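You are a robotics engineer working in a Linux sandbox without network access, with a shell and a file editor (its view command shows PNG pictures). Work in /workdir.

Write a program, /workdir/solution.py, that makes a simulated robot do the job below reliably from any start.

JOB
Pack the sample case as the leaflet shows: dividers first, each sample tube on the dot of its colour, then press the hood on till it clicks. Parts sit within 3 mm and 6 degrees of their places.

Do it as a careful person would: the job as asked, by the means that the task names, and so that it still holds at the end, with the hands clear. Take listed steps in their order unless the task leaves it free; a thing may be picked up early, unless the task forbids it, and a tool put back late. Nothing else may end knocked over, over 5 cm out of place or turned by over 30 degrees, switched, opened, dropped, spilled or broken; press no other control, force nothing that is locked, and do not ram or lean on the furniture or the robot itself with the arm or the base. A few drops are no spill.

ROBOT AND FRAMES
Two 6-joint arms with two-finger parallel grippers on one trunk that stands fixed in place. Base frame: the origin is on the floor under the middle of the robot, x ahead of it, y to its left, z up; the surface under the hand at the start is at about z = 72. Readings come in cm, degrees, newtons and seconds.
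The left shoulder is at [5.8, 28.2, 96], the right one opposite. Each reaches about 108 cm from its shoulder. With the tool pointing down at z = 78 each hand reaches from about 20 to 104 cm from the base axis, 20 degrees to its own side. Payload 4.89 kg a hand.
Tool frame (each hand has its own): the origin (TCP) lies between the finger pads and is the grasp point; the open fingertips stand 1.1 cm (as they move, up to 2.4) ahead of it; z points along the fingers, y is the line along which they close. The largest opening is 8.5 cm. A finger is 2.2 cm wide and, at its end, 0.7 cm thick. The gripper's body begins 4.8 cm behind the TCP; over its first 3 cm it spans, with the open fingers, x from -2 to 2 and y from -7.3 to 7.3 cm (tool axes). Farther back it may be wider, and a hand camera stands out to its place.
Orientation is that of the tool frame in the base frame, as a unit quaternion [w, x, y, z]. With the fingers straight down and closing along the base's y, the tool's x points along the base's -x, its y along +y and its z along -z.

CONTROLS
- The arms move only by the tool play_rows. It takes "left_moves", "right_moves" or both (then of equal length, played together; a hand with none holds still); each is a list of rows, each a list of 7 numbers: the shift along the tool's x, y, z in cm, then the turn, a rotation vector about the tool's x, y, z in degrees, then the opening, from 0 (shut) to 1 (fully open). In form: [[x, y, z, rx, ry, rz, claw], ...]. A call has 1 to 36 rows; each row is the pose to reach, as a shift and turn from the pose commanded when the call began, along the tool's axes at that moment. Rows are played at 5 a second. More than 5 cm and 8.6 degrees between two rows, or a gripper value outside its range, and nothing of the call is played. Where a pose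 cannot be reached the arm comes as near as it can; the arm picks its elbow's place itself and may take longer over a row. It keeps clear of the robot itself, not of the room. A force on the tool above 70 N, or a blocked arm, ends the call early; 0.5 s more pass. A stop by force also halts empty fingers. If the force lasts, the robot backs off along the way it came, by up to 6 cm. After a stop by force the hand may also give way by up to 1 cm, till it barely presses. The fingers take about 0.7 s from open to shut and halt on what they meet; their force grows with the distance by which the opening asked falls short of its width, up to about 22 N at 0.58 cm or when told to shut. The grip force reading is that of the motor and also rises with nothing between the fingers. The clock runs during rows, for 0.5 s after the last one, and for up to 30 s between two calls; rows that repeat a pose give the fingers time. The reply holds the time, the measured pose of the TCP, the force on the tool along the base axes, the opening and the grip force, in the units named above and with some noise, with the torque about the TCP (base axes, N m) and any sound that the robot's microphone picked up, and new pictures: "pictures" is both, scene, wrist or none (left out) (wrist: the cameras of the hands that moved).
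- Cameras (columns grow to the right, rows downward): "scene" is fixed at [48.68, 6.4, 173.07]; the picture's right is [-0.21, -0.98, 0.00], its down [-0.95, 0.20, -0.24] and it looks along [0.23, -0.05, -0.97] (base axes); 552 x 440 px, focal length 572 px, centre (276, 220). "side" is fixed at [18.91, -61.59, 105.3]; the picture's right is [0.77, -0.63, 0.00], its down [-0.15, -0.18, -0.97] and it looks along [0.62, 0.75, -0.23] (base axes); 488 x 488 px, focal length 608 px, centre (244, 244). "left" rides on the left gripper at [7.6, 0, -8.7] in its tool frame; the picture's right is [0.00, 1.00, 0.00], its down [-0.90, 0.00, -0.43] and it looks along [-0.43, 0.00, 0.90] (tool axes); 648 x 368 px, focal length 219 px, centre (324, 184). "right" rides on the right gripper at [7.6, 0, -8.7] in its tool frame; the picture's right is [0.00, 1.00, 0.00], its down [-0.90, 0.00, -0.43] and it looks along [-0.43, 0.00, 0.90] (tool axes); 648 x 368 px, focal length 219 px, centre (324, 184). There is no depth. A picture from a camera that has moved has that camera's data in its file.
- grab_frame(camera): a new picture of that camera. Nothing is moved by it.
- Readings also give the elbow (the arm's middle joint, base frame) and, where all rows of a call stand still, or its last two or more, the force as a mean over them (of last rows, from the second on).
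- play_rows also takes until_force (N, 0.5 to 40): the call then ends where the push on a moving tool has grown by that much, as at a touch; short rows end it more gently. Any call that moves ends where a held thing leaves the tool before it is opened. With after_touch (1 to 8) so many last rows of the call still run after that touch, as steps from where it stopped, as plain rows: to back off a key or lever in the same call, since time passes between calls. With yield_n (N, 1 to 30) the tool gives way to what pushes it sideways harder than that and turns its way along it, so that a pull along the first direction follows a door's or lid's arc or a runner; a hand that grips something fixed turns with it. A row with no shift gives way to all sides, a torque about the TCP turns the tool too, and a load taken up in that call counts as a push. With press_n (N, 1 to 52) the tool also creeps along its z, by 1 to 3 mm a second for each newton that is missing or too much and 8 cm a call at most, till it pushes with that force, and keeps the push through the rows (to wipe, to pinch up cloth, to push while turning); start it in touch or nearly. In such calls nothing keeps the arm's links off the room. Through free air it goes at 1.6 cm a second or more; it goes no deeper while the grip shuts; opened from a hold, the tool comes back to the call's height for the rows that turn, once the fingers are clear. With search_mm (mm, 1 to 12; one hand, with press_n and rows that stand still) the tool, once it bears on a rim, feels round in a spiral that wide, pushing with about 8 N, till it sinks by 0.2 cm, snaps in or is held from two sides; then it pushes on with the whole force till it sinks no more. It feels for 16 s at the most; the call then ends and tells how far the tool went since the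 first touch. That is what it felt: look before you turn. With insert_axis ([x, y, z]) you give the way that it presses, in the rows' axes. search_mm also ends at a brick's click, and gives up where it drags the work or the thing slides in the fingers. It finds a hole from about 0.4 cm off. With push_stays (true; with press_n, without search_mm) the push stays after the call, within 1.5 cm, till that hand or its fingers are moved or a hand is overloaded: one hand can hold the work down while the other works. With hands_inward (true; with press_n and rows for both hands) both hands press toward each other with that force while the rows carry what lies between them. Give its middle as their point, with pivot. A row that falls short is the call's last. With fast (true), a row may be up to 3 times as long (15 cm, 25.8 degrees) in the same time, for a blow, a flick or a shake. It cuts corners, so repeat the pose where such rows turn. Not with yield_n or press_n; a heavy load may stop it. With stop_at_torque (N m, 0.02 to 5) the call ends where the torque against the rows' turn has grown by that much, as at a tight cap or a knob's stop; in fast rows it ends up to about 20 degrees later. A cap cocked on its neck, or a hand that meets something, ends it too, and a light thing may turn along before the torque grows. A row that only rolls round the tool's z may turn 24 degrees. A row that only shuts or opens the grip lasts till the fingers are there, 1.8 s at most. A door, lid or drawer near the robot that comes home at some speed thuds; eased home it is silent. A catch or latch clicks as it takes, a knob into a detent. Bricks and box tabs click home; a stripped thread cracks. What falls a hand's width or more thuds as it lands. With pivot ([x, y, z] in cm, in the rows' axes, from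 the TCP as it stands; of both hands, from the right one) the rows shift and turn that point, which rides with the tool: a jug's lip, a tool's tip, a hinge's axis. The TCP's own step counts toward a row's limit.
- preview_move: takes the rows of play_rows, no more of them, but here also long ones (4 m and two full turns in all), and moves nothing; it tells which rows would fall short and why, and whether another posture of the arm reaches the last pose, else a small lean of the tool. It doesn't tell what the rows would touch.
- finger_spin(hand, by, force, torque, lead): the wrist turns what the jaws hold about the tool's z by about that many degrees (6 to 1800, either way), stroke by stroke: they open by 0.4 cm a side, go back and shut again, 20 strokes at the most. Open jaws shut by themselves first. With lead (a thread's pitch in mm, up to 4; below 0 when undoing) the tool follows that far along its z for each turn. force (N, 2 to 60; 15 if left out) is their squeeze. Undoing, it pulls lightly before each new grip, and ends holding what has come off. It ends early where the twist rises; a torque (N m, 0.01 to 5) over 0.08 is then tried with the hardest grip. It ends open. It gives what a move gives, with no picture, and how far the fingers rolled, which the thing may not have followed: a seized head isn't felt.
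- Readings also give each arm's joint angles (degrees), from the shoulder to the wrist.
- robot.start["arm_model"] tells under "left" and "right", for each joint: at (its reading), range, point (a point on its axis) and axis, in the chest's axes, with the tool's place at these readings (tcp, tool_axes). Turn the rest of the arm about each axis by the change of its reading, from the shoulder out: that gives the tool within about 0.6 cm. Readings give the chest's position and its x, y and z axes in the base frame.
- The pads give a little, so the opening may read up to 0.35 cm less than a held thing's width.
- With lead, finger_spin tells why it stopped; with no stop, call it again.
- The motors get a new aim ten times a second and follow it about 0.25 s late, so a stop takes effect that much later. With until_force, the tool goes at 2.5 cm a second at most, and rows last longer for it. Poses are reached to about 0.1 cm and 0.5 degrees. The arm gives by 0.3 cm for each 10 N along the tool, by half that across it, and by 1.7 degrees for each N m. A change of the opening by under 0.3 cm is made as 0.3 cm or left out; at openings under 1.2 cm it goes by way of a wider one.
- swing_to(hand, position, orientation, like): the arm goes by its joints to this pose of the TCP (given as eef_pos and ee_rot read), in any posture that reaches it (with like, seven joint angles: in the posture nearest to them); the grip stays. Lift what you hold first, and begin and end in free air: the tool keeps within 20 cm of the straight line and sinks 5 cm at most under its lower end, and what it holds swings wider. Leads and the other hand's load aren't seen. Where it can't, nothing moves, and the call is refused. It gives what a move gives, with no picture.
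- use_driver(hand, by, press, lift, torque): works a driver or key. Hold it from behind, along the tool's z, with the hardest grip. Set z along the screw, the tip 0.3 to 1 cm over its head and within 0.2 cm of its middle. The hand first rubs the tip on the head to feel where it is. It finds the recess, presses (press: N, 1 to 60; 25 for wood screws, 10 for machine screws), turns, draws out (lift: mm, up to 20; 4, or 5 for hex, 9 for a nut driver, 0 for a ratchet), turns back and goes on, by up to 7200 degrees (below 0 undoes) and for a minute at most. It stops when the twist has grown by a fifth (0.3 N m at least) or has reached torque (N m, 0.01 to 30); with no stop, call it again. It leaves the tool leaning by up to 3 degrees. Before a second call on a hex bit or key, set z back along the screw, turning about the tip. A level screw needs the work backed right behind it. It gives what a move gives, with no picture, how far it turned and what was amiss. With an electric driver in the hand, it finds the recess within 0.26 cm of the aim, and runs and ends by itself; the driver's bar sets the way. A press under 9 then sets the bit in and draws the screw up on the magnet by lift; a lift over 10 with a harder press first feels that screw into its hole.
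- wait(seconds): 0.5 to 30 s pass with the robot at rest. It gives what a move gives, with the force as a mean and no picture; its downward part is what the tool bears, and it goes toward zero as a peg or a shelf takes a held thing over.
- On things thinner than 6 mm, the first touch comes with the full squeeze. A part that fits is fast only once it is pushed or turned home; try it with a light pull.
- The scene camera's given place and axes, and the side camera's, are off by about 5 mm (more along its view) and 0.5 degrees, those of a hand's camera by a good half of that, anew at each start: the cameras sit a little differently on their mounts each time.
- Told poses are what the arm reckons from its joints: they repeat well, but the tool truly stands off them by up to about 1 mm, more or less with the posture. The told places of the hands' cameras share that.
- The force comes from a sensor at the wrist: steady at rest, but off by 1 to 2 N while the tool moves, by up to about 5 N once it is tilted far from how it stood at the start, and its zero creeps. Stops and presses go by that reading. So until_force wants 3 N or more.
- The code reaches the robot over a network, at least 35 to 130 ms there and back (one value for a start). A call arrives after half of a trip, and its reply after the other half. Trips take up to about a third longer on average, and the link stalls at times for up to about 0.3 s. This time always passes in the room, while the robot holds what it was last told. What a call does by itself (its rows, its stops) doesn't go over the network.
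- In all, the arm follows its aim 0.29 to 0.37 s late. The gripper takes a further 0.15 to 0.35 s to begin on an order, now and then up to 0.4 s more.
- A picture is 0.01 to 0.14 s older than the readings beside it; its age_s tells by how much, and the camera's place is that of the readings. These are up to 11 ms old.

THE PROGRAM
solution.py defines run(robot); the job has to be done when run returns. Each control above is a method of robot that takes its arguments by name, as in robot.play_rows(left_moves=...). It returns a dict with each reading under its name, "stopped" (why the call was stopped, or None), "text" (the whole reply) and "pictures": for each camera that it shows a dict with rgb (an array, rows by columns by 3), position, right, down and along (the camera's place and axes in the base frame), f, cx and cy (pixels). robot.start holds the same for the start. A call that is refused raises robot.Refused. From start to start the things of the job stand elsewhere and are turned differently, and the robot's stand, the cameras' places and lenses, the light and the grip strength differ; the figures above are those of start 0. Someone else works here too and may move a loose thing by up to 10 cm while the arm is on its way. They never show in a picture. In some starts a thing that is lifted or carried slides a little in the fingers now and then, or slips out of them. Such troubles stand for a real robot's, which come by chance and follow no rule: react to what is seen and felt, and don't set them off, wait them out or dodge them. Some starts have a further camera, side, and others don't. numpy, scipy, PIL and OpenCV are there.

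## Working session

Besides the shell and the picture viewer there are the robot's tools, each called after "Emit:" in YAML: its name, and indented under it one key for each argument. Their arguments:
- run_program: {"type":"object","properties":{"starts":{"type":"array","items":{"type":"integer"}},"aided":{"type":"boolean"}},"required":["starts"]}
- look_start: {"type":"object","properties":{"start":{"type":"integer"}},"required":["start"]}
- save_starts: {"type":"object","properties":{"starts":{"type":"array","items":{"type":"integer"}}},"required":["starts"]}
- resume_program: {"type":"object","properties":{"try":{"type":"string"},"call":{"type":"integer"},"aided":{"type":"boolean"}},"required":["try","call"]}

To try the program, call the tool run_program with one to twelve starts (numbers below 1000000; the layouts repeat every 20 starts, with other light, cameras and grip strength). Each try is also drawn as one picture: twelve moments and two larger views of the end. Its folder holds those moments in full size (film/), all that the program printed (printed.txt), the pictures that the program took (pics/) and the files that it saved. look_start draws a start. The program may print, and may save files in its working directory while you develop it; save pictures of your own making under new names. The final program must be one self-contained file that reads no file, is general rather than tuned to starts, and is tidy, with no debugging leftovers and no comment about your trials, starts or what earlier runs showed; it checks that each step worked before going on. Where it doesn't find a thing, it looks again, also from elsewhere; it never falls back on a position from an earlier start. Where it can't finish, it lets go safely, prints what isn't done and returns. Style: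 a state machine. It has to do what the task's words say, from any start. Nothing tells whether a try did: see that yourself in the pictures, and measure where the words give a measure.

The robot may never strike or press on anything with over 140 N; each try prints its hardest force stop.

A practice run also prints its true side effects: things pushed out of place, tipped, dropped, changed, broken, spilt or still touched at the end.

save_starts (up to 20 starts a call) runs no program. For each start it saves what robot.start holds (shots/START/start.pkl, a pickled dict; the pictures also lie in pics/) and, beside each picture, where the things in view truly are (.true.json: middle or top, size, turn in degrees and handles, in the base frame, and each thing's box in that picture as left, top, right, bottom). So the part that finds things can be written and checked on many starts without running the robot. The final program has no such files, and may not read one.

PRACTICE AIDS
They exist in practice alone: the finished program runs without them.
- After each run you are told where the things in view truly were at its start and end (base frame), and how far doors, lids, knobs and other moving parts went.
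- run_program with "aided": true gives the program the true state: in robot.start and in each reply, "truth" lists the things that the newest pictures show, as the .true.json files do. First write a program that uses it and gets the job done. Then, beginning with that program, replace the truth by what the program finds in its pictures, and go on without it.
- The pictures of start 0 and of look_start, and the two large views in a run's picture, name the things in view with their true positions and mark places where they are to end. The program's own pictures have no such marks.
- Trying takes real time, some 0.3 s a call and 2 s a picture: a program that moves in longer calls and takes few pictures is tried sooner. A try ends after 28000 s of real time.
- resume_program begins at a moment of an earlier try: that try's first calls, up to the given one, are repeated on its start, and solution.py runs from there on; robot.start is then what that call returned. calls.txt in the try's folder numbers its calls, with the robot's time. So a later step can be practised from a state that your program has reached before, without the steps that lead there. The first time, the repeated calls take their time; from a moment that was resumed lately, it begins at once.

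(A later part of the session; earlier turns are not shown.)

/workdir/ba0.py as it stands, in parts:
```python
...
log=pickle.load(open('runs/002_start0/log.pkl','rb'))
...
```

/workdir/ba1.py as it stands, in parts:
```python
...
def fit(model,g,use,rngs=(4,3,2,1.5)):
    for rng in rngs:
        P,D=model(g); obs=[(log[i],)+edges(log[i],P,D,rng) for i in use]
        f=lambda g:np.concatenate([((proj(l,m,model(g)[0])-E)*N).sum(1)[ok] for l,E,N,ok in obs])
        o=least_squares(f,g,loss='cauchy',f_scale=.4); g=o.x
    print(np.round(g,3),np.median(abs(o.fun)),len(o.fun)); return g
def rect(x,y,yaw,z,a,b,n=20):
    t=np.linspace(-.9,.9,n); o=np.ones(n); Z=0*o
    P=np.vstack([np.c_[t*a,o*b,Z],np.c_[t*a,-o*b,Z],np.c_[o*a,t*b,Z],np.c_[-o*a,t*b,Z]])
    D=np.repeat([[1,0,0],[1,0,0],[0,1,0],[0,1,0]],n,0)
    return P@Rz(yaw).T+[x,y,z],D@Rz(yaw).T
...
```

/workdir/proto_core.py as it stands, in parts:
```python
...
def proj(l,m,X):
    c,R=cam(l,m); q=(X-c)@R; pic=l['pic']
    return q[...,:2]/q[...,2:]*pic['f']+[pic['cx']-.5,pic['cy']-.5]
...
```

Emit:
run_program:
  starts: [1,5,8,10,11,12,13,14,15,16,17,19]
  aided: true

```text
start 1: the program ran to its end; ended at 219 s after 103 calls; force stops 0; side effects: none; picture: runs/006_start1/film.png
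truly, at the start (base frame, cm): sample case middle [58.2, 1.4, 73.5], turned 15.0 degrees; long divider middle [63.4, -13.0, 73.7], turned 19.0 degrees; short divider middle [66.3, -21.5, 73.7], turned 19.0 degrees; short divider middle [65.3, -18.7, 73.7], turned 19.0 degrees; short divider middle [64.3, -15.8, 73.7], turned 19.0 degrees; sample tube middle [65.5, 18.9, 75.3], turned -79.0 degrees; sample tube middle [62.7, 25.5, 75.3], turned -119.0 degrees; sample tube middle [84.4, 20.7, 75.3], turned -1.0 degrees; sample tube middle [92.8, 29.9, 75.3], turned -97.0 degrees; sample tube middle [87.5, 35.8, 75.3], turned -24.0 degrees; sample tube middle [77.8, 19.9, 75.3], turned -159.0 degrees; sample tube middle [43.0, 19.9, 75.3], turned -52.0 degrees; sample tube middle [69.8, 28.6, 75.3], turned 1.0 degrees; case hood middle [83.1, 5.7, 76.1], turned -101.0 degrees; divider rack middle [64.8, -17.2, 72.6], turned 19.0 degrees; thumb nut middle [67.0, 35.7, 72.8], turned 0.0 degrees
truly, at the end (base frame, cm): sample case middle [58.2, 1.4, 73.5], turned 15.0 degrees; long divider middle [63.5, -13.0, 73.7], turned 19.0 degrees; short divider middle [66.3, -21.5, 73.7], turned 19.0 degrees; short divider middle [65.3, -18.7, 73.7], turned 19.0 degrees; short divider middle [64.4, -15.8, 73.7], turned 19.0 degrees; sample tube middle [65.5, 18.9, 75.3], turned -78.0 degrees; sample tube middle [62.7, 25.5, 75.3], turned -120.0 degrees; sample tube middle [85.8, 32.6, 73.8], turned 63.0 degrees; sample tube middle [92.7, 29.9, 75.3], turned -97.0 degrees; sample tube middle [87.6, 36.1, 75.3], turned -24.0 degrees; sample tube middle [77.3, 19.8, 75.3], turned -150.0 degrees; sample tube middle [43.0, 20.0, 75.3], turned -52.0 degrees; sample tube middle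 [81.5, 30.4, 73.8], turned -2.0 degrees; case hood middle [83.1, 5.7, 76.1], turned -101.0 degrees; thumb nut middle [66.9, 36.0, 72.8], turned 5.0 degrees; divider rack middle [64.8, -17.3, 72.6], turned 19.0 degrees
LOST 7 sample tube lift dt 1.8 hand [0.03 0.01 6.27] stopped in row 7 (left hand): the held thing left 
   now [77.3, 19.8, 75.3] 0 [72.0, 78.6] from [84.4 20.7 -1. ]
MOVED 9 sample tube
MOVED 10 sample tube
LOST 12 sample tube lift dt 2.3 hand [-0.06  0.04  8.23] stopped in row 9 (left hand): the held thing left 
   now [62.7, 25.5, 75.3] 0 [72.0, 78.6] from [69.8 28.6  1. ]

start 5: the program ran to its end; ended at 281 s after 135 calls; force stops 0; side effects: none; picture: runs/006_start5/film.png
truly, at the start (base frame, cm): sample case middle [68.3, 13.2, 73.5], turned -97.0 degrees; long divider middle [70.3, -5.9, 73.7], turned 11.0 degrees; short divider middle [72.0, -14.8, 73.7], turned 11.0 degrees; short divider middle [71.4, -11.8, 73.7], turned 11.0 degrees; short divider middle [70.9, -8.9, 73.7], turned 11.0 degrees; sample tube middle [58.3, 13.5, 75.3], turned -71.0 degrees; sample tube middle [74.3, 33.7, 75.3], turned -36.0 degrees; sample tube middle [63.0, 29.2, 75.3], turned -143.0 degrees; sample tube middle [57.8, 1.0, 75.3], turned -2.0 degrees; sample tube middle [84.5, 26.7, 75.3], turned -41.0 degrees; sample tube middle [62.5, 35.8, 75.3], turned 176.0 degrees; sample tube middle [83.0, 33.5, 75.3], turned 121.0 degrees; sample tube middle [49.8, 23.2, 75.3], turned 38.0 degrees; case hood middle [81.5, 9.7, 76.1], turned -90.0 degrees; divider rack middle [71.1, -10.4, 72.6], turned 11.0 degrees; thumb nut middle [67.0, 40.7, 72.8], turned 0.0 degrees
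truly, at the end (base frame, cm): sample case middle [68.3, 13.2, 73.5], turned -97.0 degrees; long divider middle [70.3, -6.0, 73.7], turned 11.0 degrees; short divider middle [72.1, -14.8, 73.7], turned 11.0 degrees; short divider middle [71.3, -11.9, 73.7], turned 11.0 degrees; short divider middle [71.0, -8.9, 73.7], turned 11.0 degrees; sample tube middle [58.3, 13.4, 75.3], turned -71.0 degrees; sample tube middle [74.3, 33.6, 75.3], turned -36.0 degrees; sample tube middle [63.0, 29.1, 75.3], turned -143.0 degrees; sample tube middle [57.8, 1.0, 75.3], turned -2.0 degrees; sample tube middle [84.5, 26.7, 75.3], turned -42.0 degrees; sample tube middle [62.5, 35.9, 75.3], turned 176.0 degrees; sample tube middle [83.0, 33.5, 75.3], turned 121.0 degrees; sample tube middle [49.8, 23.2, 75.3], turned 32.0 degrees; case hood middle [81.5, 9.7, 76.1], turned -90.0 degrees; thumb nut middle [67.0, 40.7, 72.8], turned 0.0 degrees; duster middle [65.2, -55.9, 73.7], its own corners [[69.1, -46.8, 72.1], [64.3, -54.4, 72.0], [69.0, -57.9, 74.8], [68.3, -53.0, 72.2]], 29% lying open

start 8: the program ran to its end; ended at 245 s after 125 calls; force stops 0; side effects: none; picture: runs/006_start8/film.png
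truly, at the start (base frame, cm): sample case middle [68.7, 11.0, 73.5], turned -91.0 degrees; long divider middle [63.0, -7.1, 73.7], turned 18.0 degrees; short divider middle [65.7, -15.6, 73.7], turned 18.0 degrees; short divider middle [64.8, -12.8, 73.7], turned 18.0 degrees; short divider middle [63.9, -9.9, 73.7], turned 18.0 degrees; sample tube middle [50.9, 25.7, 75.3], turned 149.0 degrees; sample tube middle [82.4, 25.7, 75.3], turned 77.0 degrees; sample tube middle [88.8, 37.1, 75.3], turned 159.0 degrees; sample tube middle [52.7, 18.6, 75.3], turned 143.0 degrees; sample tube middle [60.5, 30.6, 75.3], turned -144.0 degrees; sample tube middle [53.8, 7.7, 75.3], turned 59.0 degrees; sample tube middle [75.9, 27.8, 75.3], turned 2.0 degrees; sample tube middle [80.0, 17.2, 75.3], turned 101.0 degrees; case hood middle [81.9, 3.2, 76.1], turned 82.0 degrees; thumb nut middle [67.0, 40.7, 72.8], turned 0.0 degrees; divider rack middle [64.3, -11.4, 72.6], turned 18.0 degrees
truly, at the end (base frame, cm): sample case middle [68.7, 11.0, 73.5], turned -91.0 degrees; long divider middle [63.0, -7.0, 73.7], turned 18.0 degrees; short divider middle [65.7, -15.6, 73.7], turned 18.0 degrees; short divider middle [64.8, -12.8, 73.7], turned 18.0 degrees; short divider middle [63.8, -9.9, 73.8], turned 18.0 degrees; sample tube middle [43.3, 27.0, 75.3], turned 148.0 degrees; sample tube middle [82.5, 25.7, 75.3], turned 77.0 degrees; sample tube middle [88.9, 37.1, 75.3], turned 159.0 degrees; sample tube middle [52.8, 18.6, 75.3], turned 143.0 degrees; sample tube middle [60.5, 30.6, 75.3], turned -144.0 degrees; sample tube middle [53.8, 7.6, 75.3], turned 59.0 degrees; sample tube middle [75.9, 27.8, 75.3], turned 2.0 degrees; sample tube middle [80.1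, 17.2, 75.3], turned 101.0 degrees; case hood middle [81.9, 3.2, 76.1], turned 82.0 degrees; thumb nut middle [67.0, 40.7, 72.8], turned 0.0 degrees; duster middle [65.2, -55.9, 73.7], its own corners [[69.1, -46.8, 72.1], [64.3, -54.4, 72.0], [69.0, -57.9, 74.8], [68.3, -53.0, 72.2]], 29% lying open
MOVED 5 sample tube

start 10: the program ran to its end; ended at 276 s after 135 calls; force stops 0; side effects: none; picture: runs/006_start10/film.png
truly, at the start (base frame, cm): sample case middle [60.4, 9.5, 73.5], turned 145.0 degrees; long divider middle [65.0, -7.0, 73.7], turned 10.0 degrees; short divider middle [66.6, -15.9, 73.7], turned 10.0 degrees; short divider middle [66.1, -12.9, 73.7], turned 10.0 degrees; short divider middle [65.5, -10.0, 73.7], turned 10.0 degrees; sample tube middle [84.0, 23.6, 75.3], turned 21.0 degrees; sample tube middle [70.9, 31.4, 75.3], turned 154.0 degrees; sample tube middle [53.2, 24.0, 75.3], turned 139.0 degrees; sample tube middle [70.8, 25.1, 75.3], turned -7.0 degrees; sample tube middle [85.6, 39.0, 75.3], turned -156.0 degrees; sample tube middle [77.3, 23.7, 75.3], turned -124.0 degrees; sample tube middle [59.3, 40.1, 75.3], turned 55.0 degrees; sample tube middle [59.7, 24.2, 75.3], turned -165.0 degrees; case hood middle [80.8, 10.1, 76.1], turned -98.0 degrees; thumb nut middle [67.0, 40.7, 72.8], turned 0.0 degrees; divider rack middle [65.8, -11.5, 72.6], turned 10.0 degrees
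truly, at the end (base frame, cm): sample case middle [60.4, 9.5, 73.5], turned 145.0 degrees; long divider middle [65.0, -7.0, 73.7], turned 10.0 degrees; short divider middle [66.6, -15.9, 73.7], turned 10.0 degrees; short divider middle [66.1, -13.0, 73.7], turned 10.0 degrees; short divider middle [65.5, -10.1, 73.7], turned 10.0 degrees; sample tube middle [84.1, 23.6, 75.3], turned 21.0 degrees; sample tube middle [70.9, 31.4, 75.3], turned 154.0 degrees; sample tube middle [53.2, 23.9, 75.3], turned 139.0 degrees; sample tube middle [70.8, 25.2, 75.3], turned -7.0 degrees; sample tube middle [85.6, 38.9, 75.3], turned -155.0 degrees; sample tube middle [77.4, 23.7, 75.3], turned -124.0 degrees; sample tube middle [59.3, 40.0, 75.3], turned 55.0 degrees; sample tube middle [59.7, 24.1, 75.3], turned -165.0 degrees; case hood middle [80.8, 10.1, 76.1], turned -98.0 degrees; thumb nut middle [67.0, 40.7, 72.8], turned 0.0 degrees; duster middle [65.2, -55.9, 73.7], its own corners [[69.1, -46.8, 72.1], [64.3, -54.4, 72.0], [69.0, -57.9, 74.8], [68.3, -53.0, 72.2]], 29% lying open

start 11: the program ran to its end; ended at 232 s after 114 calls; force stops 0; side effects: none; picture: runs/006_start11/film.png
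truly, at the start (base frame, cm): sample case middle [67.0, -1.7, 73.5], turned -90.0 degrees; long divider middle [73.5, -15.9, 73.7], turned -1.0 degrees; short divider middle [73.4, -24.9, 73.7], turned -1.0 degrees; short divider middle [73.4, -21.9, 73.7], turned -1.0 degrees; short divider middle [73.5, -18.9, 73.7], turned -1.0 degrees; sample tube middle [94.3, 25.5, 75.3], turned 35.0 degrees; sample tube middle [83.3, 23.5, 75.3], turned -1.0 degrees; sample tube middle [82.9, 14.0, 75.3], turned -82.0 degrees; sample tube middle [53.0, 13.8, 75.3], turned -59.0 degrees; sample tube middle [67.0, 21.3, 75.3], turned -96.0 degrees; sample tube middle [68.8, 13.2, 75.3], turned -124.0 degrees; sample tube middle [75.8, 24.2, 75.3], turned 68.0 degrees; sample tube middle [57.1, -2.7, 75.3], turned -12.0 degrees; case hood middle [84.1, -0.8, 76.1], turned -97.0 degrees; divider rack middle [73.5, -20.4, 72.6], turned -1.0 degrees; thumb nut middle [67.0, 30.7, 72.8], turned 0.0 degrees
truly, at the end (base frame, cm): sample case middle [67.0, -1.7, 73.5], turned -90.0 degrees; long divider middle [73.5, -16.0, 73.7], turned -1.0 degrees; short divider middle [73.3, -24.9, 73.7], turned -1.0 degrees; short divider middle [73.5, -21.8, 73.7], turned -1.0 degrees; short divider middle [73.5, -18.9, 73.7], turned -1.0 degrees; sample tube middle [94.3, 25.5, 75.3], turned 35.0 degrees; sample tube middle [83.3, 23.5, 75.3], turned 0.0 degrees; sample tube middle [82.9, 14.0, 75.3], turned -81.0 degrees; sample tube middle [53.0, 13.8, 75.3], turned -54.0 degrees; sample tube middle [67.1, 21.4, 75.3], turned -96.0 degrees; sample tube middle [75.5, 13.0, 75.3], turned -124.0 degrees; sample tube middle [75.9, 24.2, 75.3], turned 68.0 degrees; sample tube middle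 [57.1, -2.7, 75.3], turned -12.0 degrees; case hood middle [84.1, -0.8, 76.1], turned -97.0 degrees; thumb nut middle [67.0, 30.7, 72.8], turned 0.0 degrees; small spring middle [75.4, 44.7, 73.0], turned 0.0 degrees
MOVED 10 sample tube

start 12: the program ran to its end; ended at 287 s after 135 calls; force stops 0; side effects: none; picture: runs/006_start12/film.png
truly, at the start (base frame, cm): sample case middle [54.1, 0.9, 73.5], turned 1.0 degrees; long divider middle [60.0, -9.7, 73.7], turned 16.0 degrees; short divider middle [62.5, -18.3, 73.7], turned 16.0 degrees; short divider middle [61.7, -15.4, 73.7], turned 16.0 degrees; short divider middle [60.8, -12.5, 73.7], turned 16.0 degrees; sample tube middle [69.6, 20.3, 75.3], turned -49.0 degrees; sample tube middle [67.7, 29.5, 75.3], turned -78.0 degrees; sample tube middle [82.9, 18.2, 75.3], turned -77.0 degrees; sample tube middle [58.9, 27.3, 75.3], turned 35.0 degrees; sample tube middle [58.9, 16.8, 75.3], turned -119.0 degrees; sample tube middle [87.2, 38.2, 75.3], turned -175.0 degrees; sample tube middle [80.6, 24.6, 75.3], turned -9.0 degrees; sample tube middle [68.3, 1.5, 75.3], turned 180.0 degrees; case hood middle [81.4, 3.8, 76.1], turned -95.0 degrees; divider rack middle [61.3, -14.0, 72.6], turned 16.0 degrees; thumb nut middle [67.0, 35.7, 72.8], turned 0.0 degrees
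truly, at the end (base frame, cm): sample case middle [54.1, 0.9, 73.5], turned 1.0 degrees; long divider middle [60.1, -9.6, 73.7], turned 16.0 degrees; short divider middle [62.5, -18.3, 73.7], turned 16.0 degrees; short divider middle [61.6, -15.4, 73.7], turned 16.0 degrees; short divider middle [60.9, -12.5, 73.7], turned 16.0 degrees; sample tube middle [69.6, 20.2, 75.3], turned -49.0 degrees; sample tube middle [67.8, 29.5, 75.3], turned -78.0 degrees; sample tube middle [82.9, 18.2, 75.3], turned -76.0 degrees; sample tube middle [59.0, 27.3, 75.3], turned 35.0 degrees; sample tube middle [58.9, 16.8, 75.3], turned -118.0 degrees; sample tube middle [87.3, 38.2, 75.3], turned -175.0 degrees; sample tube middle [80.6, 24.5, 75.3], turned -9.0 degrees; sample tube middle [68.3, 1.3, 75.3], turned -179.0 degrees; case hood middle [81.4, 3.8, 76.1], turned -95.0 degrees; thumb nut middle [67.0, 35.7, 72.8], turned 0.0 degrees; divider rack middle [61.3, -14.0, 72.6], turned 16.0 degrees

start 13: the program ran to its end; ended at 301 s after 146 calls; force stops 0; side effects: none; picture: runs/006_start13/film.png
truly, at the start (base frame, cm): sample case middle [69.4, -0.1, 73.5], turned -94.0 degrees; long divider middle [65.9, -16.7, 73.7], turned 9.0 degrees; short divider middle [67.3, -25.6, 73.7], turned 9.0 degrees; short divider middle [66.8, -22.7, 73.7], turned 9.0 degrees; short divider middle [66.3, -19.7, 73.7], turned 9.0 degrees; sample tube middle [69.2, 12.9, 75.3], turned 12.0 degrees; sample tube middle [77.3, 17.1, 75.3], turned 77.0 degrees; sample tube middle [77.1, 23.2, 75.3], turned 159.0 degrees; sample tube middle [54.8, 28.2, 75.3], turned -14.0 degrees; sample tube middle [46.7, 6.4, 75.3], turned -138.0 degrees; sample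 tube middle [55.9, 10.8, 75.3], turned -125.0 degrees; sample tube middle [71.1, 21.7, 75.3], turned -78.0 degrees; sample tube middle [63.6, 21.4, 75.3], turned 103.0 degrees; case hood middle [82.1, -0.5, 76.1], turned -95.0 degrees; thumb nut middle [67.0, 30.7, 72.8], turned 0.0 degrees; loose plunger middle [79.6, 30.2, 73.5], turned -90.0 degrees
truly, at the end (base frame, cm): sample case middle [69.4, -0.1, 73.5], turned -94.0 degrees; long divider middle [65.8, -16.7, 73.7], turned 9.0 degrees; short divider middle [67.3, -25.7, 73.7], turned 9.0 degrees; short divider middle [66.9, -22.7, 73.7], turned 9.0 degrees; short divider middle [66.4, -19.7, 73.7], turned 9.0 degrees; sample tube middle [69.2, 12.9, 75.3], turned 12.0 degrees; sample tube middle [77.3, 17.1, 75.3], turned 77.0 degrees; sample tube middle [77.1, 23.2, 75.3], turned 159.0 degrees; sample tube middle [54.8, 28.3, 75.3], turned -14.0 degrees; sample tube middle [46.7, 6.3, 75.3], turned -138.0 degrees; sample tube middle [55.9, 10.7, 75.3], turned -125.0 degrees; sample tube middle [71.1, 21.7, 75.3], turned -74.0 degrees; sample tube middle [63.7, 21.4, 75.3], turned 104.0 degrees; case hood middle [82.2, -0.5, 76.1], turned -95.0 degrees; leaflet middle [101.5, 5.0, 85.3], turned -89.0 degrees; divider rack middle [66.6, -21.2, 72.6], turned 9.0 degrees

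start 14: the program ran to its end; ended at 256 s after 125 calls; force stops 0; side effects: none; picture: runs/006_start14/film.png
truly, at the start (base frame, cm): sample case middle [68.0, 7.7, 73.5], turned -97.0 degrees; long divider middle [70.5, -9.5, 73.7], turned -10.0 degrees; short divider middle [69.0, -18.3, 73.7], turned -10.0 degrees; short divider middle [69.5, -15.4, 73.7], turned -10.0 degrees; short divider middle [70.0, -12.4, 73.7], turned -10.0 degrees; sample tube middle [51.7, 20.0, 75.3], turned -170.0 degrees; sample tube middle [55.3, 38.0, 75.3], turned -132.0 degrees; sample tube middle [78.4, 26.6, 75.3], turned 36.0 degrees; sample tube middle [61.6, 23.9, 75.3], turned 127.0 degrees; sample tube middle [87.0, 39.4, 75.3], turned 101.0 degrees; sample tube middle [78.9, 18.0, 75.3], turned 14.0 degrees; sample tube middle [67.8, 30.6, 75.3], turned 163.0 degrees; sample tube middle [58.1, 13.7, 75.3], turned -13.0 degrees; case hood middle [82.6, 4.2, 76.1], turned -93.0 degrees; divider rack middle [69.7, -13.9, 72.6], turned -10.0 degrees; thumb nut middle [67.0, 35.7, 72.8], turned 0.0 degrees
truly, at the end (base frame, cm): sample case middle [68.0, 7.7, 73.5], turned -97.0 degrees; long divider middle [70.5, -9.3, 73.7], turned -10.0 degrees; short divider middle [69.0, -18.2, 73.7], turned -10.0 degrees; short divider middle [69.6, -15.1, 73.7], turned -10.0 degrees; short divider middle [70.1, -12.4, 73.7], turned -10.0 degrees; sample tube middle [51.7, 19.9, 75.3], turned -171.0 degrees; sample tube middle [55.2, 38.0, 75.3], turned -132.0 degrees; sample tube middle [78.5, 26.5, 75.3], turned 36.0 degrees; sample tube middle [61.6, 23.9, 75.3], turned 127.0 degrees; sample tube middle [87.0, 39.5, 75.3], turned 101.0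 degrees; sample tube middle [79.0, 18.1, 75.3], turned 14.0 degrees; sample tube middle [60.7, 28.6, 75.3], turned 171.0 degrees; sample tube middle [58.0, 13.7, 75.3], turned -13.0 degrees; case hood middle [82.6, 4.2, 76.1], turned -93.0 degrees; thumb nut middle [67.0, 35.7, 72.8], turned 0.0 degrees; small spring middle [75.4, 38.9, 73.0], turned 0.0 degrees
MOVED 11 sample tube

start 15: the program ran to its end; ended at 268 s after 130 calls; force stops 0; side effects: none; picture: runs/006_start15/film.png
truly, at the start (base frame, cm): sample case middle [59.6, -0.1, 73.5], turned 28.0 degrees; long divider middle [59.6, -17.3, 73.7], turned 32.0 degrees; short divider middle [64.3, -24.9, 73.7], turned 32.0 degrees; short divider middle [62.7, -22.4, 73.7], turned 32.0 degrees; short divider middle [61.1, -19.8, 73.7], turned 32.0 degrees; sample tube middle [87.4, 20.4, 75.3], turned -68.0 degrees; sample tube middle [78.7, 21.9, 75.3], turned -99.0 degrees; sample tube middle [59.2, 13.5, 75.3], turned -175.0 degrees; sample tube middle [67.5, 19.8, 75.3], turned -171.0 degrees; sample tube middle [89.1, 27.8, 75.3], turned -176.0 degrees; sample tube middle [79.4, 12.7, 75.3], turned 13.0 degrees; sample tube middle [48.5, 16.3, 75.3], turned -5.0 degrees; sample tube middle [65.9, 13.7, 75.3], turned -6.0 degrees; case hood middle [84.9, -1.4, 76.1], turned -88.0 degrees; thumb nut middle [67.0, 30.7, 72.8], turned 0.0 degrees; loose plunger middle [79.6, 33.8, 73.5], turned -90.0 degrees
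truly, at the end (base frame, cm): sample case middle [59.6, -0.1, 73.5], turned 28.0 degrees; long divider middle [59.6, -17.2, 73.7], turned 32.0 degrees; short divider middle [64.3, -24.8, 73.7], turned 32.0 degrees; short divider middle [56.2, -2.2, 72.6], turned 51.0 degrees; short divider middle [61.1, -19.7, 73.7], turned 32.0 degrees; sample tube middle [87.4, 20.5, 75.3], turned -68.0 degrees; sample tube middle [78.7, 21.9, 75.3], turned -103.0 degrees; sample tube middle [59.1, 13.5, 75.3], turned -174.0 degrees; sample tube middle [67.4, 19.7, 75.3], turned -170.0 degrees; sample tube middle [89.1, 27.9, 75.3], turned -176.0 degrees; sample tube middle [79.4, 12.7, 75.3], turned 13.0 degrees; sample tube middle [48.5, 16.3, 75.3], turned -5.0 degrees; sample tube middle [66.0, 13.7, 75.3], turned -7.0 degrees; case hood middle [84.9, -1.4, 76.1], turned -88.0 degrees; divider rack middle [61.9, -21.1, 72.6], turned 32.0 degrees; thumb nut middle [67.0, 30.7, 72.8], turned 0.0 degrees
LOST 3 short divider carry dt 5.0 hand [-4.908 21.194  9.   ] stopped in row 9 (right hand): the held thing left
   now [56.2, -2.2, 72.6] 90 [72.5, 72.8] from [ 62.7 -22.4  32. ]

start 16: the program ran to its end; ended at 297 s after 146 calls; force stops 0; side effects: none; picture: runs/006_start16/film.png
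truly, at the start (base frame, cm): sample case middle [58.9, 7.5, 73.5], turned 86.0 degrees; long divider middle [48.5, -9.9, 73.7], turned -4.0 degrees; short divider middle [47.9, -18.9, 73.7], turned -4.0 degrees; short divider middle [48.1, -15.9, 73.7], turned -4.0 degrees; short divider middle [48.3, -12.9, 73.7], turned -4.0 degrees; sample tube middle [63.8, 22.9, 75.3], turned 53.0 degrees; sample tube middle [56.6, 25.5, 75.3], turned 24.0 degrees; sample tube middle [74.6, 20.8, 75.3], turned 96.0 degrees; sample tube middle [45.3, 13.0, 75.3], turned 40.0 degrees; sample tube middle [75.6, 27.0, 75.3], turned 72.0 degrees; sample tube middle [78.0, 34.4, 75.3], turned 92.0 degrees; sample tube middle [43.0, 21.2, 75.3], turned -158.0 degrees; sample tube middle [41.9, 36.1, 75.3], turned -44.0 degrees; case hood middle [74.0, 3.9, 76.1], turned -81.0 degrees; thumb nut middle [57.0, 35.7, 72.8], turned 0.0 degrees; divider rack middle [48.2, -14.4, 72.6], turned -4.0 degrees
truly, at the end (base frame, cm): sample case middle [58.9, 7.5, 73.5], turned 86.0 degrees; long divider middle [48.6, -9.8, 73.7], turned -4.0 degrees; short divider middle [47.9, -18.9, 73.7], turned -4.0 degrees; short divider middle [48.0, -15.9, 73.7], turned -4.0 degrees; short divider middle [48.3, -12.9, 73.7], turned -4.0 degrees; sample tube middle [63.7, 22.9, 75.3], turned 53.0 degrees; sample tube middle [56.5, 25.5, 75.3], turned 24.0 degrees; sample tube middle [74.6, 20.8, 75.3], turned 95.0 degrees; sample tube middle [45.3, 13.1, 75.3], turned 39.0 degrees; sample tube middle [75.6, 27.0, 75.3], turned 72.0 degrees; sample tube middle [78.1, 34.5, 75.3], turned 92.0 degrees; sample tube middle [43.1, 21.3, 75.3], turned -158.0 degrees; sample tube middle [41.9, 36.1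, 75.3], turned -45.0 degrees; case hood middle [74.1, 4.0, 76.1], turned -81.0 degrees; leaflet middle [91.6, 5.4, 85.3], turned -90.0 degrees; small spring middle [65.4, 46.1, 73.0], turned 0.0 degrees

start 17: the program ran to its end; ended at 242 s after 118 calls; force stops 0; side effects: none; picture: runs/006_start17/film.png
truly, at the start (base frame, cm): sample case middle [68.9, 12.8, 73.5], turned -88.0 degrees; long divider middle [70.7, -4.3, 73.7], turned -11.0 degrees; short divider middle [69.0, -13.1, 73.7], turned -11.0 degrees; short divider middle [69.6, -10.2, 73.7], turned -11.0 degrees; short divider middle [70.1, -7.2, 73.7], turned -11.0 degrees; sample tube middle [57.0, 9.6, 75.3], turned 113.0 degrees; sample tube middle [57.4, 44.2, 75.3], turned -38.0 degrees; sample tube middle [85.1, 22.4, 75.3], turned -91.0 degrees; sample tube middle [69.3, 26.9, 75.3], turned 150.0 degrees; sample tube middle [87.6, 33.2, 75.3], turned 118.0 degrees; sample tube middle [49.8, 24.8, 75.3], turned -46.0 degrees; sample tube middle [65.5, 33.9, 75.3], turned 155.0 degrees; sample tube middle [57.3, 24.2, 75.3], turned 50.0 degrees; case hood middle [81.5, 9.7, 76.1], turned -90.0 degrees; thumb nut middle [67.0, 40.7, 72.8], turned 0.0 degrees; small spring middle [75.4, 47.5, 73.0], turned 0.0 degrees
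truly, at the end (base frame, cm): sample case middle [68.9, 12.8, 73.5], turned -88.0 degrees; long divider middle [70.7, -4.2, 73.7], turned -11.0 degrees; short divider middle [69.1, -13.1, 73.7], turned -11.0 degrees; short divider middle [69.6, -10.2, 73.7], turned -11.0 degrees; short divider middle [70.1, -7.4, 73.7], turned -11.0 degrees; sample tube middle [57.0, 9.7, 75.3], turned 113.0 degrees; sample tube middle [57.4, 44.3, 75.3], turned -38.0 degrees; sample tube middle [85.1, 22.5, 75.3], turned -88.0 degrees; sample tube middle [69.3, 26.9, 75.3], turned 150.0 degrees; sample tube middle [87.6, 33.1, 75.3], turned 118.0 degrees; sample tube middle [48.9, 30.6, 73.8], turned 8.0 degrees; sample tube middle [63.8, 34.7, 75.3], turned 151.0 degrees; sample tube middle [67.2, 17.1, 74.3], turned -11.0 degrees; case hood middle [81.5, 9.7, 76.1], turned -90.0 degrees; thumb nut middle [67.0, 40.7, 72.8], turned 0.0 degrees; duster middle [65.2, -55.9, 73.7], its own corners [[69.1, -46.8, 72.1], [64.3, -54.4, 72.0], [69.0, -57.9, 74.8], [68.3, -53.0, 72.2]], 29% lying open
SLID 9 sample tube [-0.  -0.   0.1] tilt 2
LOST 10 sample tube lift dt 1.6 hand [ 0.01 -0.01  5.21] stopped in row 6 (left hand): the held thing left 
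   now [48.9, 30.6, 73.8] 90 [71.3, 76.4] from [ 49.8  24.8 -46. ]
LOST 11 sample tube lift dt 1.8 hand [-0.03 -0.02  6.23] stopped in row 7 (left hand): the held thing left 
   now [63.8, 34.7, 75.3] 0 [72.0, 78.6] from [ 65.5  33.9 155. ]
LOST 12 sample tube carry dt 4.8 hand [ 11.6  -11.36   9.04] stopped in row 7 (left hand): the held thing left 
   now [67.2, 17.1, 74.3] 90 [71.8, 76.8] from [57.3 24.2 50. ]

start 19: the program ran to its end; ended at 273 s after 125 calls; force stops 0; side effects: none; picture: runs/006_start19/film.png
truly, at the start (base frame, cm): sample case middle [74.5, 9.2, 73.5], turned -92.0 degrees; long divider middle [70.6, -4.3, 73.7], turned -1.0 degrees; short divider middle [70.4, -13.3, 73.7], turned -1.0 degrees; short divider middle [70.5, -10.3, 73.7], turned -1.0 degrees; short divider middle [70.5, -7.3, 73.7], turned -1.0 degrees; sample tube middle [87.8, 32.8, 75.3], turned 123.0 degrees; sample tube middle [55.7, 32.5, 75.3], turned -137.0 degrees; sample tube middle [91.2, 25.5, 75.3], turned -113.0 degrees; sample tube middle [70.5, 26.5, 75.3], turned 9.0 degrees; sample tube middle [90.2, 46.4, 75.3], turned -126.0 degrees; sample tube middle [77.4, 30.5, 75.3], turned 114.0 degrees; sample tube middle [59.8, 16.9, 75.3], turned 70.0 degrees; sample tube middle [58.4, 9.5, 75.3], turned -128.0 degrees; case hood middle [87.6, 7.2, 76.1], turned -93.0 degrees; thumb nut middle [72.0, 40.7, 72.8], turned 0.0 degrees; loose plunger middle [84.6, 40.2, 73.5], turned -90.0 degrees
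truly, at the end (base frame, cm): sample case middle [74.5, 9.2, 73.5], turned -92.0 degrees; long divider middle [70.6, -4.4, 73.7], turned -1.0 degrees; short divider middle [70.4, -13.4, 73.7], turned -1.0 degrees; short divider middle [70.5, -10.4, 73.7], turned -1.0 degrees; short divider middle [70.6, -7.3, 73.7], turned -1.0 degrees; sample tube middle [83.1, 35.3, 75.3], turned 126.0 degrees; sample tube middle [55.8, 32.5, 75.3], turned -137.0 degrees; sample tube middle [91.4, 25.5, 75.3], turned -118.0 degrees; sample tube middle [70.5, 26.6, 75.3], turned 8.0 degrees; sample tube middle [90.1, 46.5, 75.3], turned -126.0 degrees; sample tube middle [77.4, 30.6, 75.3], turned 114.0 degrees; sample tube middle [59.8, 17.0, 75.3], turned 70.0 degrees; sample tube middle [58.4, 9.5, 75.3], turned -127.0 degrees; case hood middle [87.6, 7.2, 76.1], turned -93.0 degrees; thumb nut middle [72.0, 40.7, 72.8], turned 0.0 degrees; duster middle [70.2, -55.9, 73.7], its own corners [[74.1, -46.8, 72.1], [69.3, -54.4, 72.0], [74.0, -57.9, 74.8], [73.3, -53.0, 72.2]], 29% lying open
MOVED 5 sample tube
```

```bash
cd /workdir
cat > dev.py <<'E'
import pickle,json,glob,cv2,numpy as np
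from scipy.spatial.transform import Rotation as Rot
np.set_printoptions(precision=2,suppress=True,linewidth=170)
def Rz(d): return Rot.from_euler('z',d,degrees=True).as_matrix()
def shot(s): return pickle.load(open(f'/workdir/shots/{s}/start.pkl','rb'))
def things(s):
    "all true things of a layout, tubes in list order"
    L=[json.load(open(f))['things'] for f in sorted(glob.glob(f'/workdir/shots/{s}/pics/*.true.json'))]
    L.sort(key=lambda t:-sum(x['name']=='sample tube' for x in t)); out={}
    for l in L:
        for t in l: out.setdefault((t['name'],tuple(t['centre'])),t)
    return list(out.values())
def P2(pic,X):
    q=(np.asarray(X,float)-pic['position'])@np.array([pic['right'],pic['down'],pic['along']]).T
    return q[...,:2]/q[...,2:]*pic['f']+[pic['cx']-.5,pic['cy']-.5]
def sheet(ims,cols,path):
    h=max(i.shape[0] for i in ims); w=max(i.shape[1] for i in ims)
    o=np.zeros((h*((len(ims)+cols-1)//cols),w*cols,3),np.uint8)
    for k,i in enumerate(ims): o[k//cols*h:k//cols*h+i.shape[0],k%cols*w:k%cols*w+i.shape[1]]=i
    cv2.imwrite(path,o[...,::-1])
E
python3 - <<'E'
from dev import *
ims=[]
for s in [1,2,3,4,5,7,8,10,11,12,13,14,15,16,17,19]:
    f=glob.glob(f'runs/00[56]_start{s}/log.pkl')[-1]; log=pickle.load(open(f,'rb'))
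    l=[l for l in log if l['hand']=='left' and l['tag']=='over'][1]
    ims.append(cv2.resize(l['pic']['rgb'][:300,74:574],None,fx=.8,fy=.8,interpolation=cv2.INTER_AREA))
sheet(ims,4,'tmp/a.png')
print([sum(t['name']=='sample tube' for t in max([json.load(open(f))['things'] for f in glob.glob(f'shots/{s}/pics/*.true.json')],key=lambda t:sum(x['name']=='sample tube' for x in t))) for s in range(20)])
E
```

```text
[8, 8, 8, 8, 8, 8, 8, 8, 8, 8, 8, 8, 8, 8, 8, 8, 8, 8, 8, 8]
```

View /workdir/tmp/a.png

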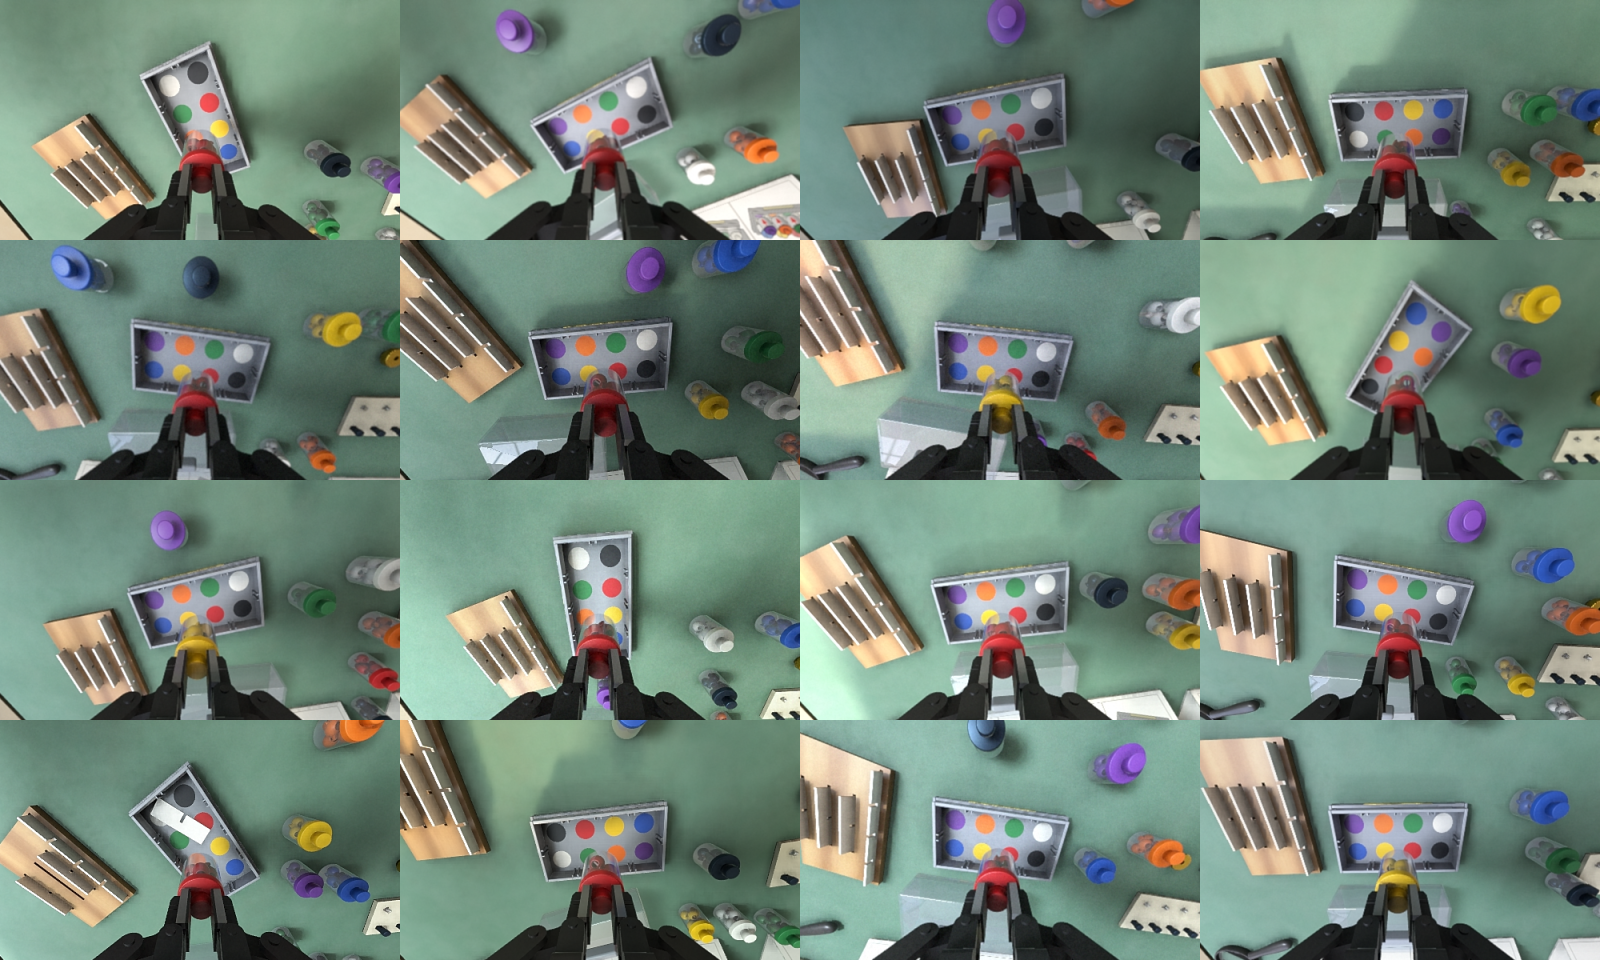

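Emit:
save_starts:
  starts: [20,21,22,23,24,25,26,27,28,29,30,31,32,33,34,35,36,37,38,39]

```text
shots/20: start.pkl, pics/000_scene.true.json, pics/000_right.true.json, pics/000_left.true.json, pics/000_side.true.json
shots/21: start.pkl, pics/000_scene.true.json, pics/000_right.true.json, pics/000_left.true.json, pics/000_side.true.json
shots/22: start.pkl, pics/000_scene.true.json, pics/000_right.true.json, pics/000_left.true.json, pics/000_side.true.json
shots/23: start.pkl, pics/000_scene.true.json, pics/000_right.true.json, pics/000_left.true.json, pics/000_side.true.json
shots/24: start.pkl, pics/000_scene.true.json, pics/000_right.true.json, pics/000_left.true.json, pics/000_side.true.json
shots/25: start.pkl, pics/000_scene.true.json, pics/000_right.true.json, pics/000_left.true.json, pics/000_side.true.json
shots/26: start.pkl, pics/000_scene.true.json, pics/000_right.true.json, pics/000_left.true.json, pics/000_side.true.json
shots/27: start.pkl, pics/000_scene.true.json, pics/000_right.true.json, pics/000_left.true.json, pics/000_side.true.json
shots/28: start.pkl, pics/000_scene.true.json, pics/000_right.true.json, pics/000_left.true.json, pics/000_side.true.json
shots/29: start.pkl, pics/000_scene.true.json, pics/000_right.true.json, pics/000_left.true.json, pics/000_side.true.json
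shots/30: start.pkl, pics/000_scene.true.json, pics/000_right.true.json, pics/000_left.true.json, pics/000_side.true.json
shots/31: start.pkl, pics/000_scene.true.json, pics/000_right.true.json, pics/000_left.true.json, pics/000_side.true.json
shots/32: start.pkl, pics/000_scene.true.json, pics/000_right.true.json, pics/000_left.true.json, pics/000_side.true.json
shots/33: start.pkl, pics/000_scene.true.json, pics/000_right.true.json, pics/000_left.true.json, pics/000_side.true.json
shots/34: start.pkl, pics/000_scene.true.json, pics/000_right.true.json, pics/000_left.true.json, pics/000_side.true.json
shots/35: start.pkl, pics/000_scene.true.json, pics/000_right.true.json, pics/000_left.true.json, pics/000_side.true.json
shots/36: start.pkl, pics/000_scene.true.json, pics/000_right.true.json, pics/000_left.true.json, pics/000_side.true.json
shots/37: start.pkl, pics/000_scene.true.json, pics/000_right.true.json, pics/000_left.true.json, pics/000_side.true.json
shots/38: start.pkl, pics/000_scene.true.json, pics/000_right.true.json, pics/000_left.true.json, pics/000_side.true.json
shots/39: start.pkl, pics/000_scene.true.json, pics/000_right.true.json, pics/000_left.true.json, pics/000_side.true.json
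```

```bash
cd /workdir; cat > colstat.py <<'E'
from dev import *
NAMES='black red yellow blue white green orange purple'.split()
def feat(rgb):
    g=np.log(rgb.astype(np.float32)+10)
    return np.stack([g.mean(-1),g[...,0]-g[...,1],g[...,2]-(g[...,0]+g[...,1])/2],-1)
def table(F):
    f=F[::4,::4].reshape(-1,3); k=(f[:,1]<-.08)&(f[:,1]>-.6)&(abs(f[:,2])<.3)&(f[:,0]>3.8)
    return np.median(f[k],0)
from collections import defaultdict
S=defaultdict(list)
def add(k,pic,F,X,t):
    u=P2(pic,X); u=np.atleast_2d(u)
    ok=(u[:,0]>3)&(u[:,0]<644)&(u[:,1]>3)&(u[:,1]<205)
    if ok.all(): u=u.round().astype(int); S[k].append(np.median(F[u[:,1],u[:,0]],0)-t)
ring=np.array([[np.cos(a),np.sin(a),0] for a in np.arange(8)*np.pi/4])
def one(pic,T):
    F=feat(pic['rgb']); t=table(F); S['table_abs'].append(t)
    tubes=[x for x in T if x['name']=='sample tube']
    if len(tubes)==8:
        for n,x in zip(NAMES,tubes):
            if abs(x['centre'][2]-75.3)<.2: add('cap '+n,pic,F,np.r_[x['centre'][:2],77.2]+ring*1.0,t)
    for x in T:
        R=Rz(x['yaw']); c=np.array(x['centre'])
        if x['name']=='sample case' and np.linalg.norm((pic['position']-c)[:2])<.45*(pic['position'][2]-72):
            for i,n in enumerate(NAMES): add('dot '+n,pic,F,np.r_[c[:2],72.5]+R@[(i%4-1.5)*4.2,2.1-4.2*(i//4),0]+ring*.4,t)
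            add('floor',pic,F,np.r_[c[:2],72.5]+np.array([[a,0,0] for a in(-4.2,0,4.2)])@R.T,t)
        if x['name']=='divider rack':
            for a in(-7,7): add('wood',pic,F,np.r_[c[:2],73.2]+np.array([[a,b,0] for b in(-3,-1,1)])@R.T,t)
        if x['name']=='case hood' and c[2]<76.3:
            for a in(-6,6): add('hood',pic,F,np.r_[c[:2],78.2]+np.array([[a,b,0] for b in(-3,0,3)])@R.T,t)
            add('handle',pic,F,np.r_[c[:2],79.9]+np.array([[a,0,0] for a in(-2,0,2)])@R.T,t)
for s in range(40):
    for c in('left','right'): one(shot(s)['pictures'][c],things(s))
for f in glob.glob('runs/005_start*/log.pkl')+glob.glob('runs/006_start*/log.pkl'):
    for l in pickle.load(open(f,'rb'))[::2]:
        T=l['truth']; one(l['pic'],T['things'] if isinstance(T,dict) else T)
for k,v in sorted(S.items()):
    v=np.array(v); print(f'{k:11s}{len(v):4d}',np.median(v,0),np.percentile(v,4,0),np.percentile(v,96,0))
E
python3 colstat.py
```

```text
Traceback (most recent call last):
  File "/workdir/colstat.py", line 36, in <module>
    T=l['truth']; one(l['pic'],T['things'] if isinstance(T,dict) else T)
                  ~~~^^^^^^^^^^^^^^^^^^^^^^^^^^^^^^^^^^^^^^^^^^^^^^^^^^^
  File "/workdir/colstat.py", line 23, in one
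    R=Rz(x['yaw']); c=np.array(x['centre'])
         ~^^^^^^^
KeyError: 'yaw'
```

```bash
cd /workdir; sed -i "s/R=Rz(x\['yaw'\])/R=Rz(x.get('yaw',0))/" colstat.py; python3 colstat.py
```

```text
cap black   112 [-0.85  0.02  0.29] [-1.26 -0.02  0.24] [-0.15  0.06  0.33]
cap blue    113 [-0.3  -0.2   0.84] [-0.55 -0.3   0.59] [0.09 0.   0.92]
cap green    92 [-0.49 -0.4  -0.09] [-0.84 -0.54 -0.14] [ 0.03 -0.13 -0.02]
cap orange   75 [-0.12  0.87 -1.04] [-0.62  0.61 -1.32] [ 0.3   0.95 -0.45]
cap purple  122 [-0.1   0.6   0.47] [-0.52  0.42  0.33] [0.24 0.7  0.55]
cap red      98 [-0.38  1.35 -0.51] [-0.81  0.89 -0.67] [-0.02  1.61 -0.29]
cap white    59 [ 0.55  0.23 -0.01] [ 0.15  0.2  -0.05] [0.74 0.24 0.02]
cap yellow   76 [ 0.02  0.4  -1.16] [-0.45  0.3  -1.53] [ 0.35  0.45 -0.72]
dot black    83 [-0.87  0.18  0.09] [-1.18  0.15  0.07] [-0.38  0.21  0.13]
dot blue     82 [-0.21 -0.08  0.72] [-0.68 -0.14  0.35] [-0.06  0.05  0.79]
dot green    85 [-0.22 -0.37 -0.06] [-0.4  -0.49 -0.09] [0.1  0.06 0.01]
dot orange   86 [ 0.11  0.79 -0.76] [-0.22  0.37 -0.93] [ 0.52  0.89 -0.11]
dot purple   82 [-0.14  0.51  0.43] [-0.69  0.24  0.06] [0.21 0.62 0.48]
dot red      85 [-0.18  1.23 -0.42] [-0.35  0.46 -0.48] [ 0.2   1.37 -0.07]
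dot white    84 [ 0.47  0.22 -0.  ] [ 0.28  0.2  -0.04] [0.75 0.24 0.03]
dot yellow   86 [ 0.17  0.36 -0.92] [-0.1   0.28 -1.27] [ 0.29  0.42 -0.14]
floor        85 [0.32 0.19 0.07] [0.18 0.18 0.04] [0.51 0.22 0.1 ]
handle       12 [0.49 0.19 0.06] [0.1  0.17 0.02] [0.68 0.23 0.11]
hood         22 [0.37 0.15 0.04] [0.19 0.11 0.01] [0.74 0.19 0.09]
table_abs   373 [ 4.84 -0.24 -0.01] [ 4.52 -0.26 -0.06] [ 5.05 -0.17  0.06]
wood        249 [ 0.34  0.41 -0.34] [-0.07  0.34 -0.46] [ 0.67  0.46 -0.25]
```

```bash
cd /workdir; cat > ba2.py <<'E'
from ba1 import *
from dev import sheet
def wall(i,o,dirx,w,z0,z1,s=45,g=.7):
    X,Z=np.meshgrid(np.arange(-w*s,w*s+1)/s,z1-np.arange(0,(z1-z0)*s+1)/s)
    P=np.array([o[0],o[1],72.])+X[...,None]*dirx+Z[...,None]*[0,0,1]
    U=proj(log[i],m,P).astype(np.float32)
    a=(255*(cv2.remap(log[i]['pic']['rgb'].copy(),U[...,0],U[...,1],cv2.INTER_CUBIC)/255.)**g).astype(np.uint8)
    for z in np.arange(0,z1,.5): cv2.line(a,(0,int((z1-z)*s)),(20 if z%1==0 else 10,int((z1-z)*s)),(255,0,0),1)
    for x in np.arange(-int(w),w,1): cv2.line(a,(int((x+w)*s),0),(int((x+w)*s),12 if x else 25),(255,0,0),1)
    return a
c=v[6:9]; R=Rz(c[2]); H=Rz(-84.33); h=np.array([82.18,-6.34,0]); C=np.r_[c[:2],0]
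ims=[wall(11,C+R@[9.05,0,0],R[:,1],5.5,-.5,4),
 wall(6,[66.865,-15.088],Rz(5.06)[:,0],5.5,-.5,4),
 wall(6,[67.653,-24.069],Rz(5.06)[:,0],5.5,-.5,4),
 wall(11,h+H@[9,0,0],H[:,1],5.5,-.5,9),
 wall(12,[58.03,-1.57],np.array([1.,0,0]),5.5,-.5,9),
 wall(6,[75.05,11.72],np.array([.8,-.6,0]),5.5,-.5,9)]
a=np.vstack([np.hstack(ims[:3]),np.hstack(ims[3:])]); cv2.imwrite('tmp/a.png',a[...,::-1])
print('ledge'); fit(lambda g:rect(*c,*g),np.array([73.7,9.05,4.85]),[2,3,4,7,8,9,10,11,12],(3,2,1.5))
print('handle'); fit(lambda g:rect(*g),np.array([82.18,-6.34,-84.3,80.1,3.4,.55]),[2,3,5],(3,2,1.5))
E
python3 ba2.py
```

```text
ledge
[73.6   9.06  4.85] 0.635732278683878 463
handle
[ 82.11  -6.29 -84.34  80.05   3.47   0.57] 0.1698541972454513 146
```

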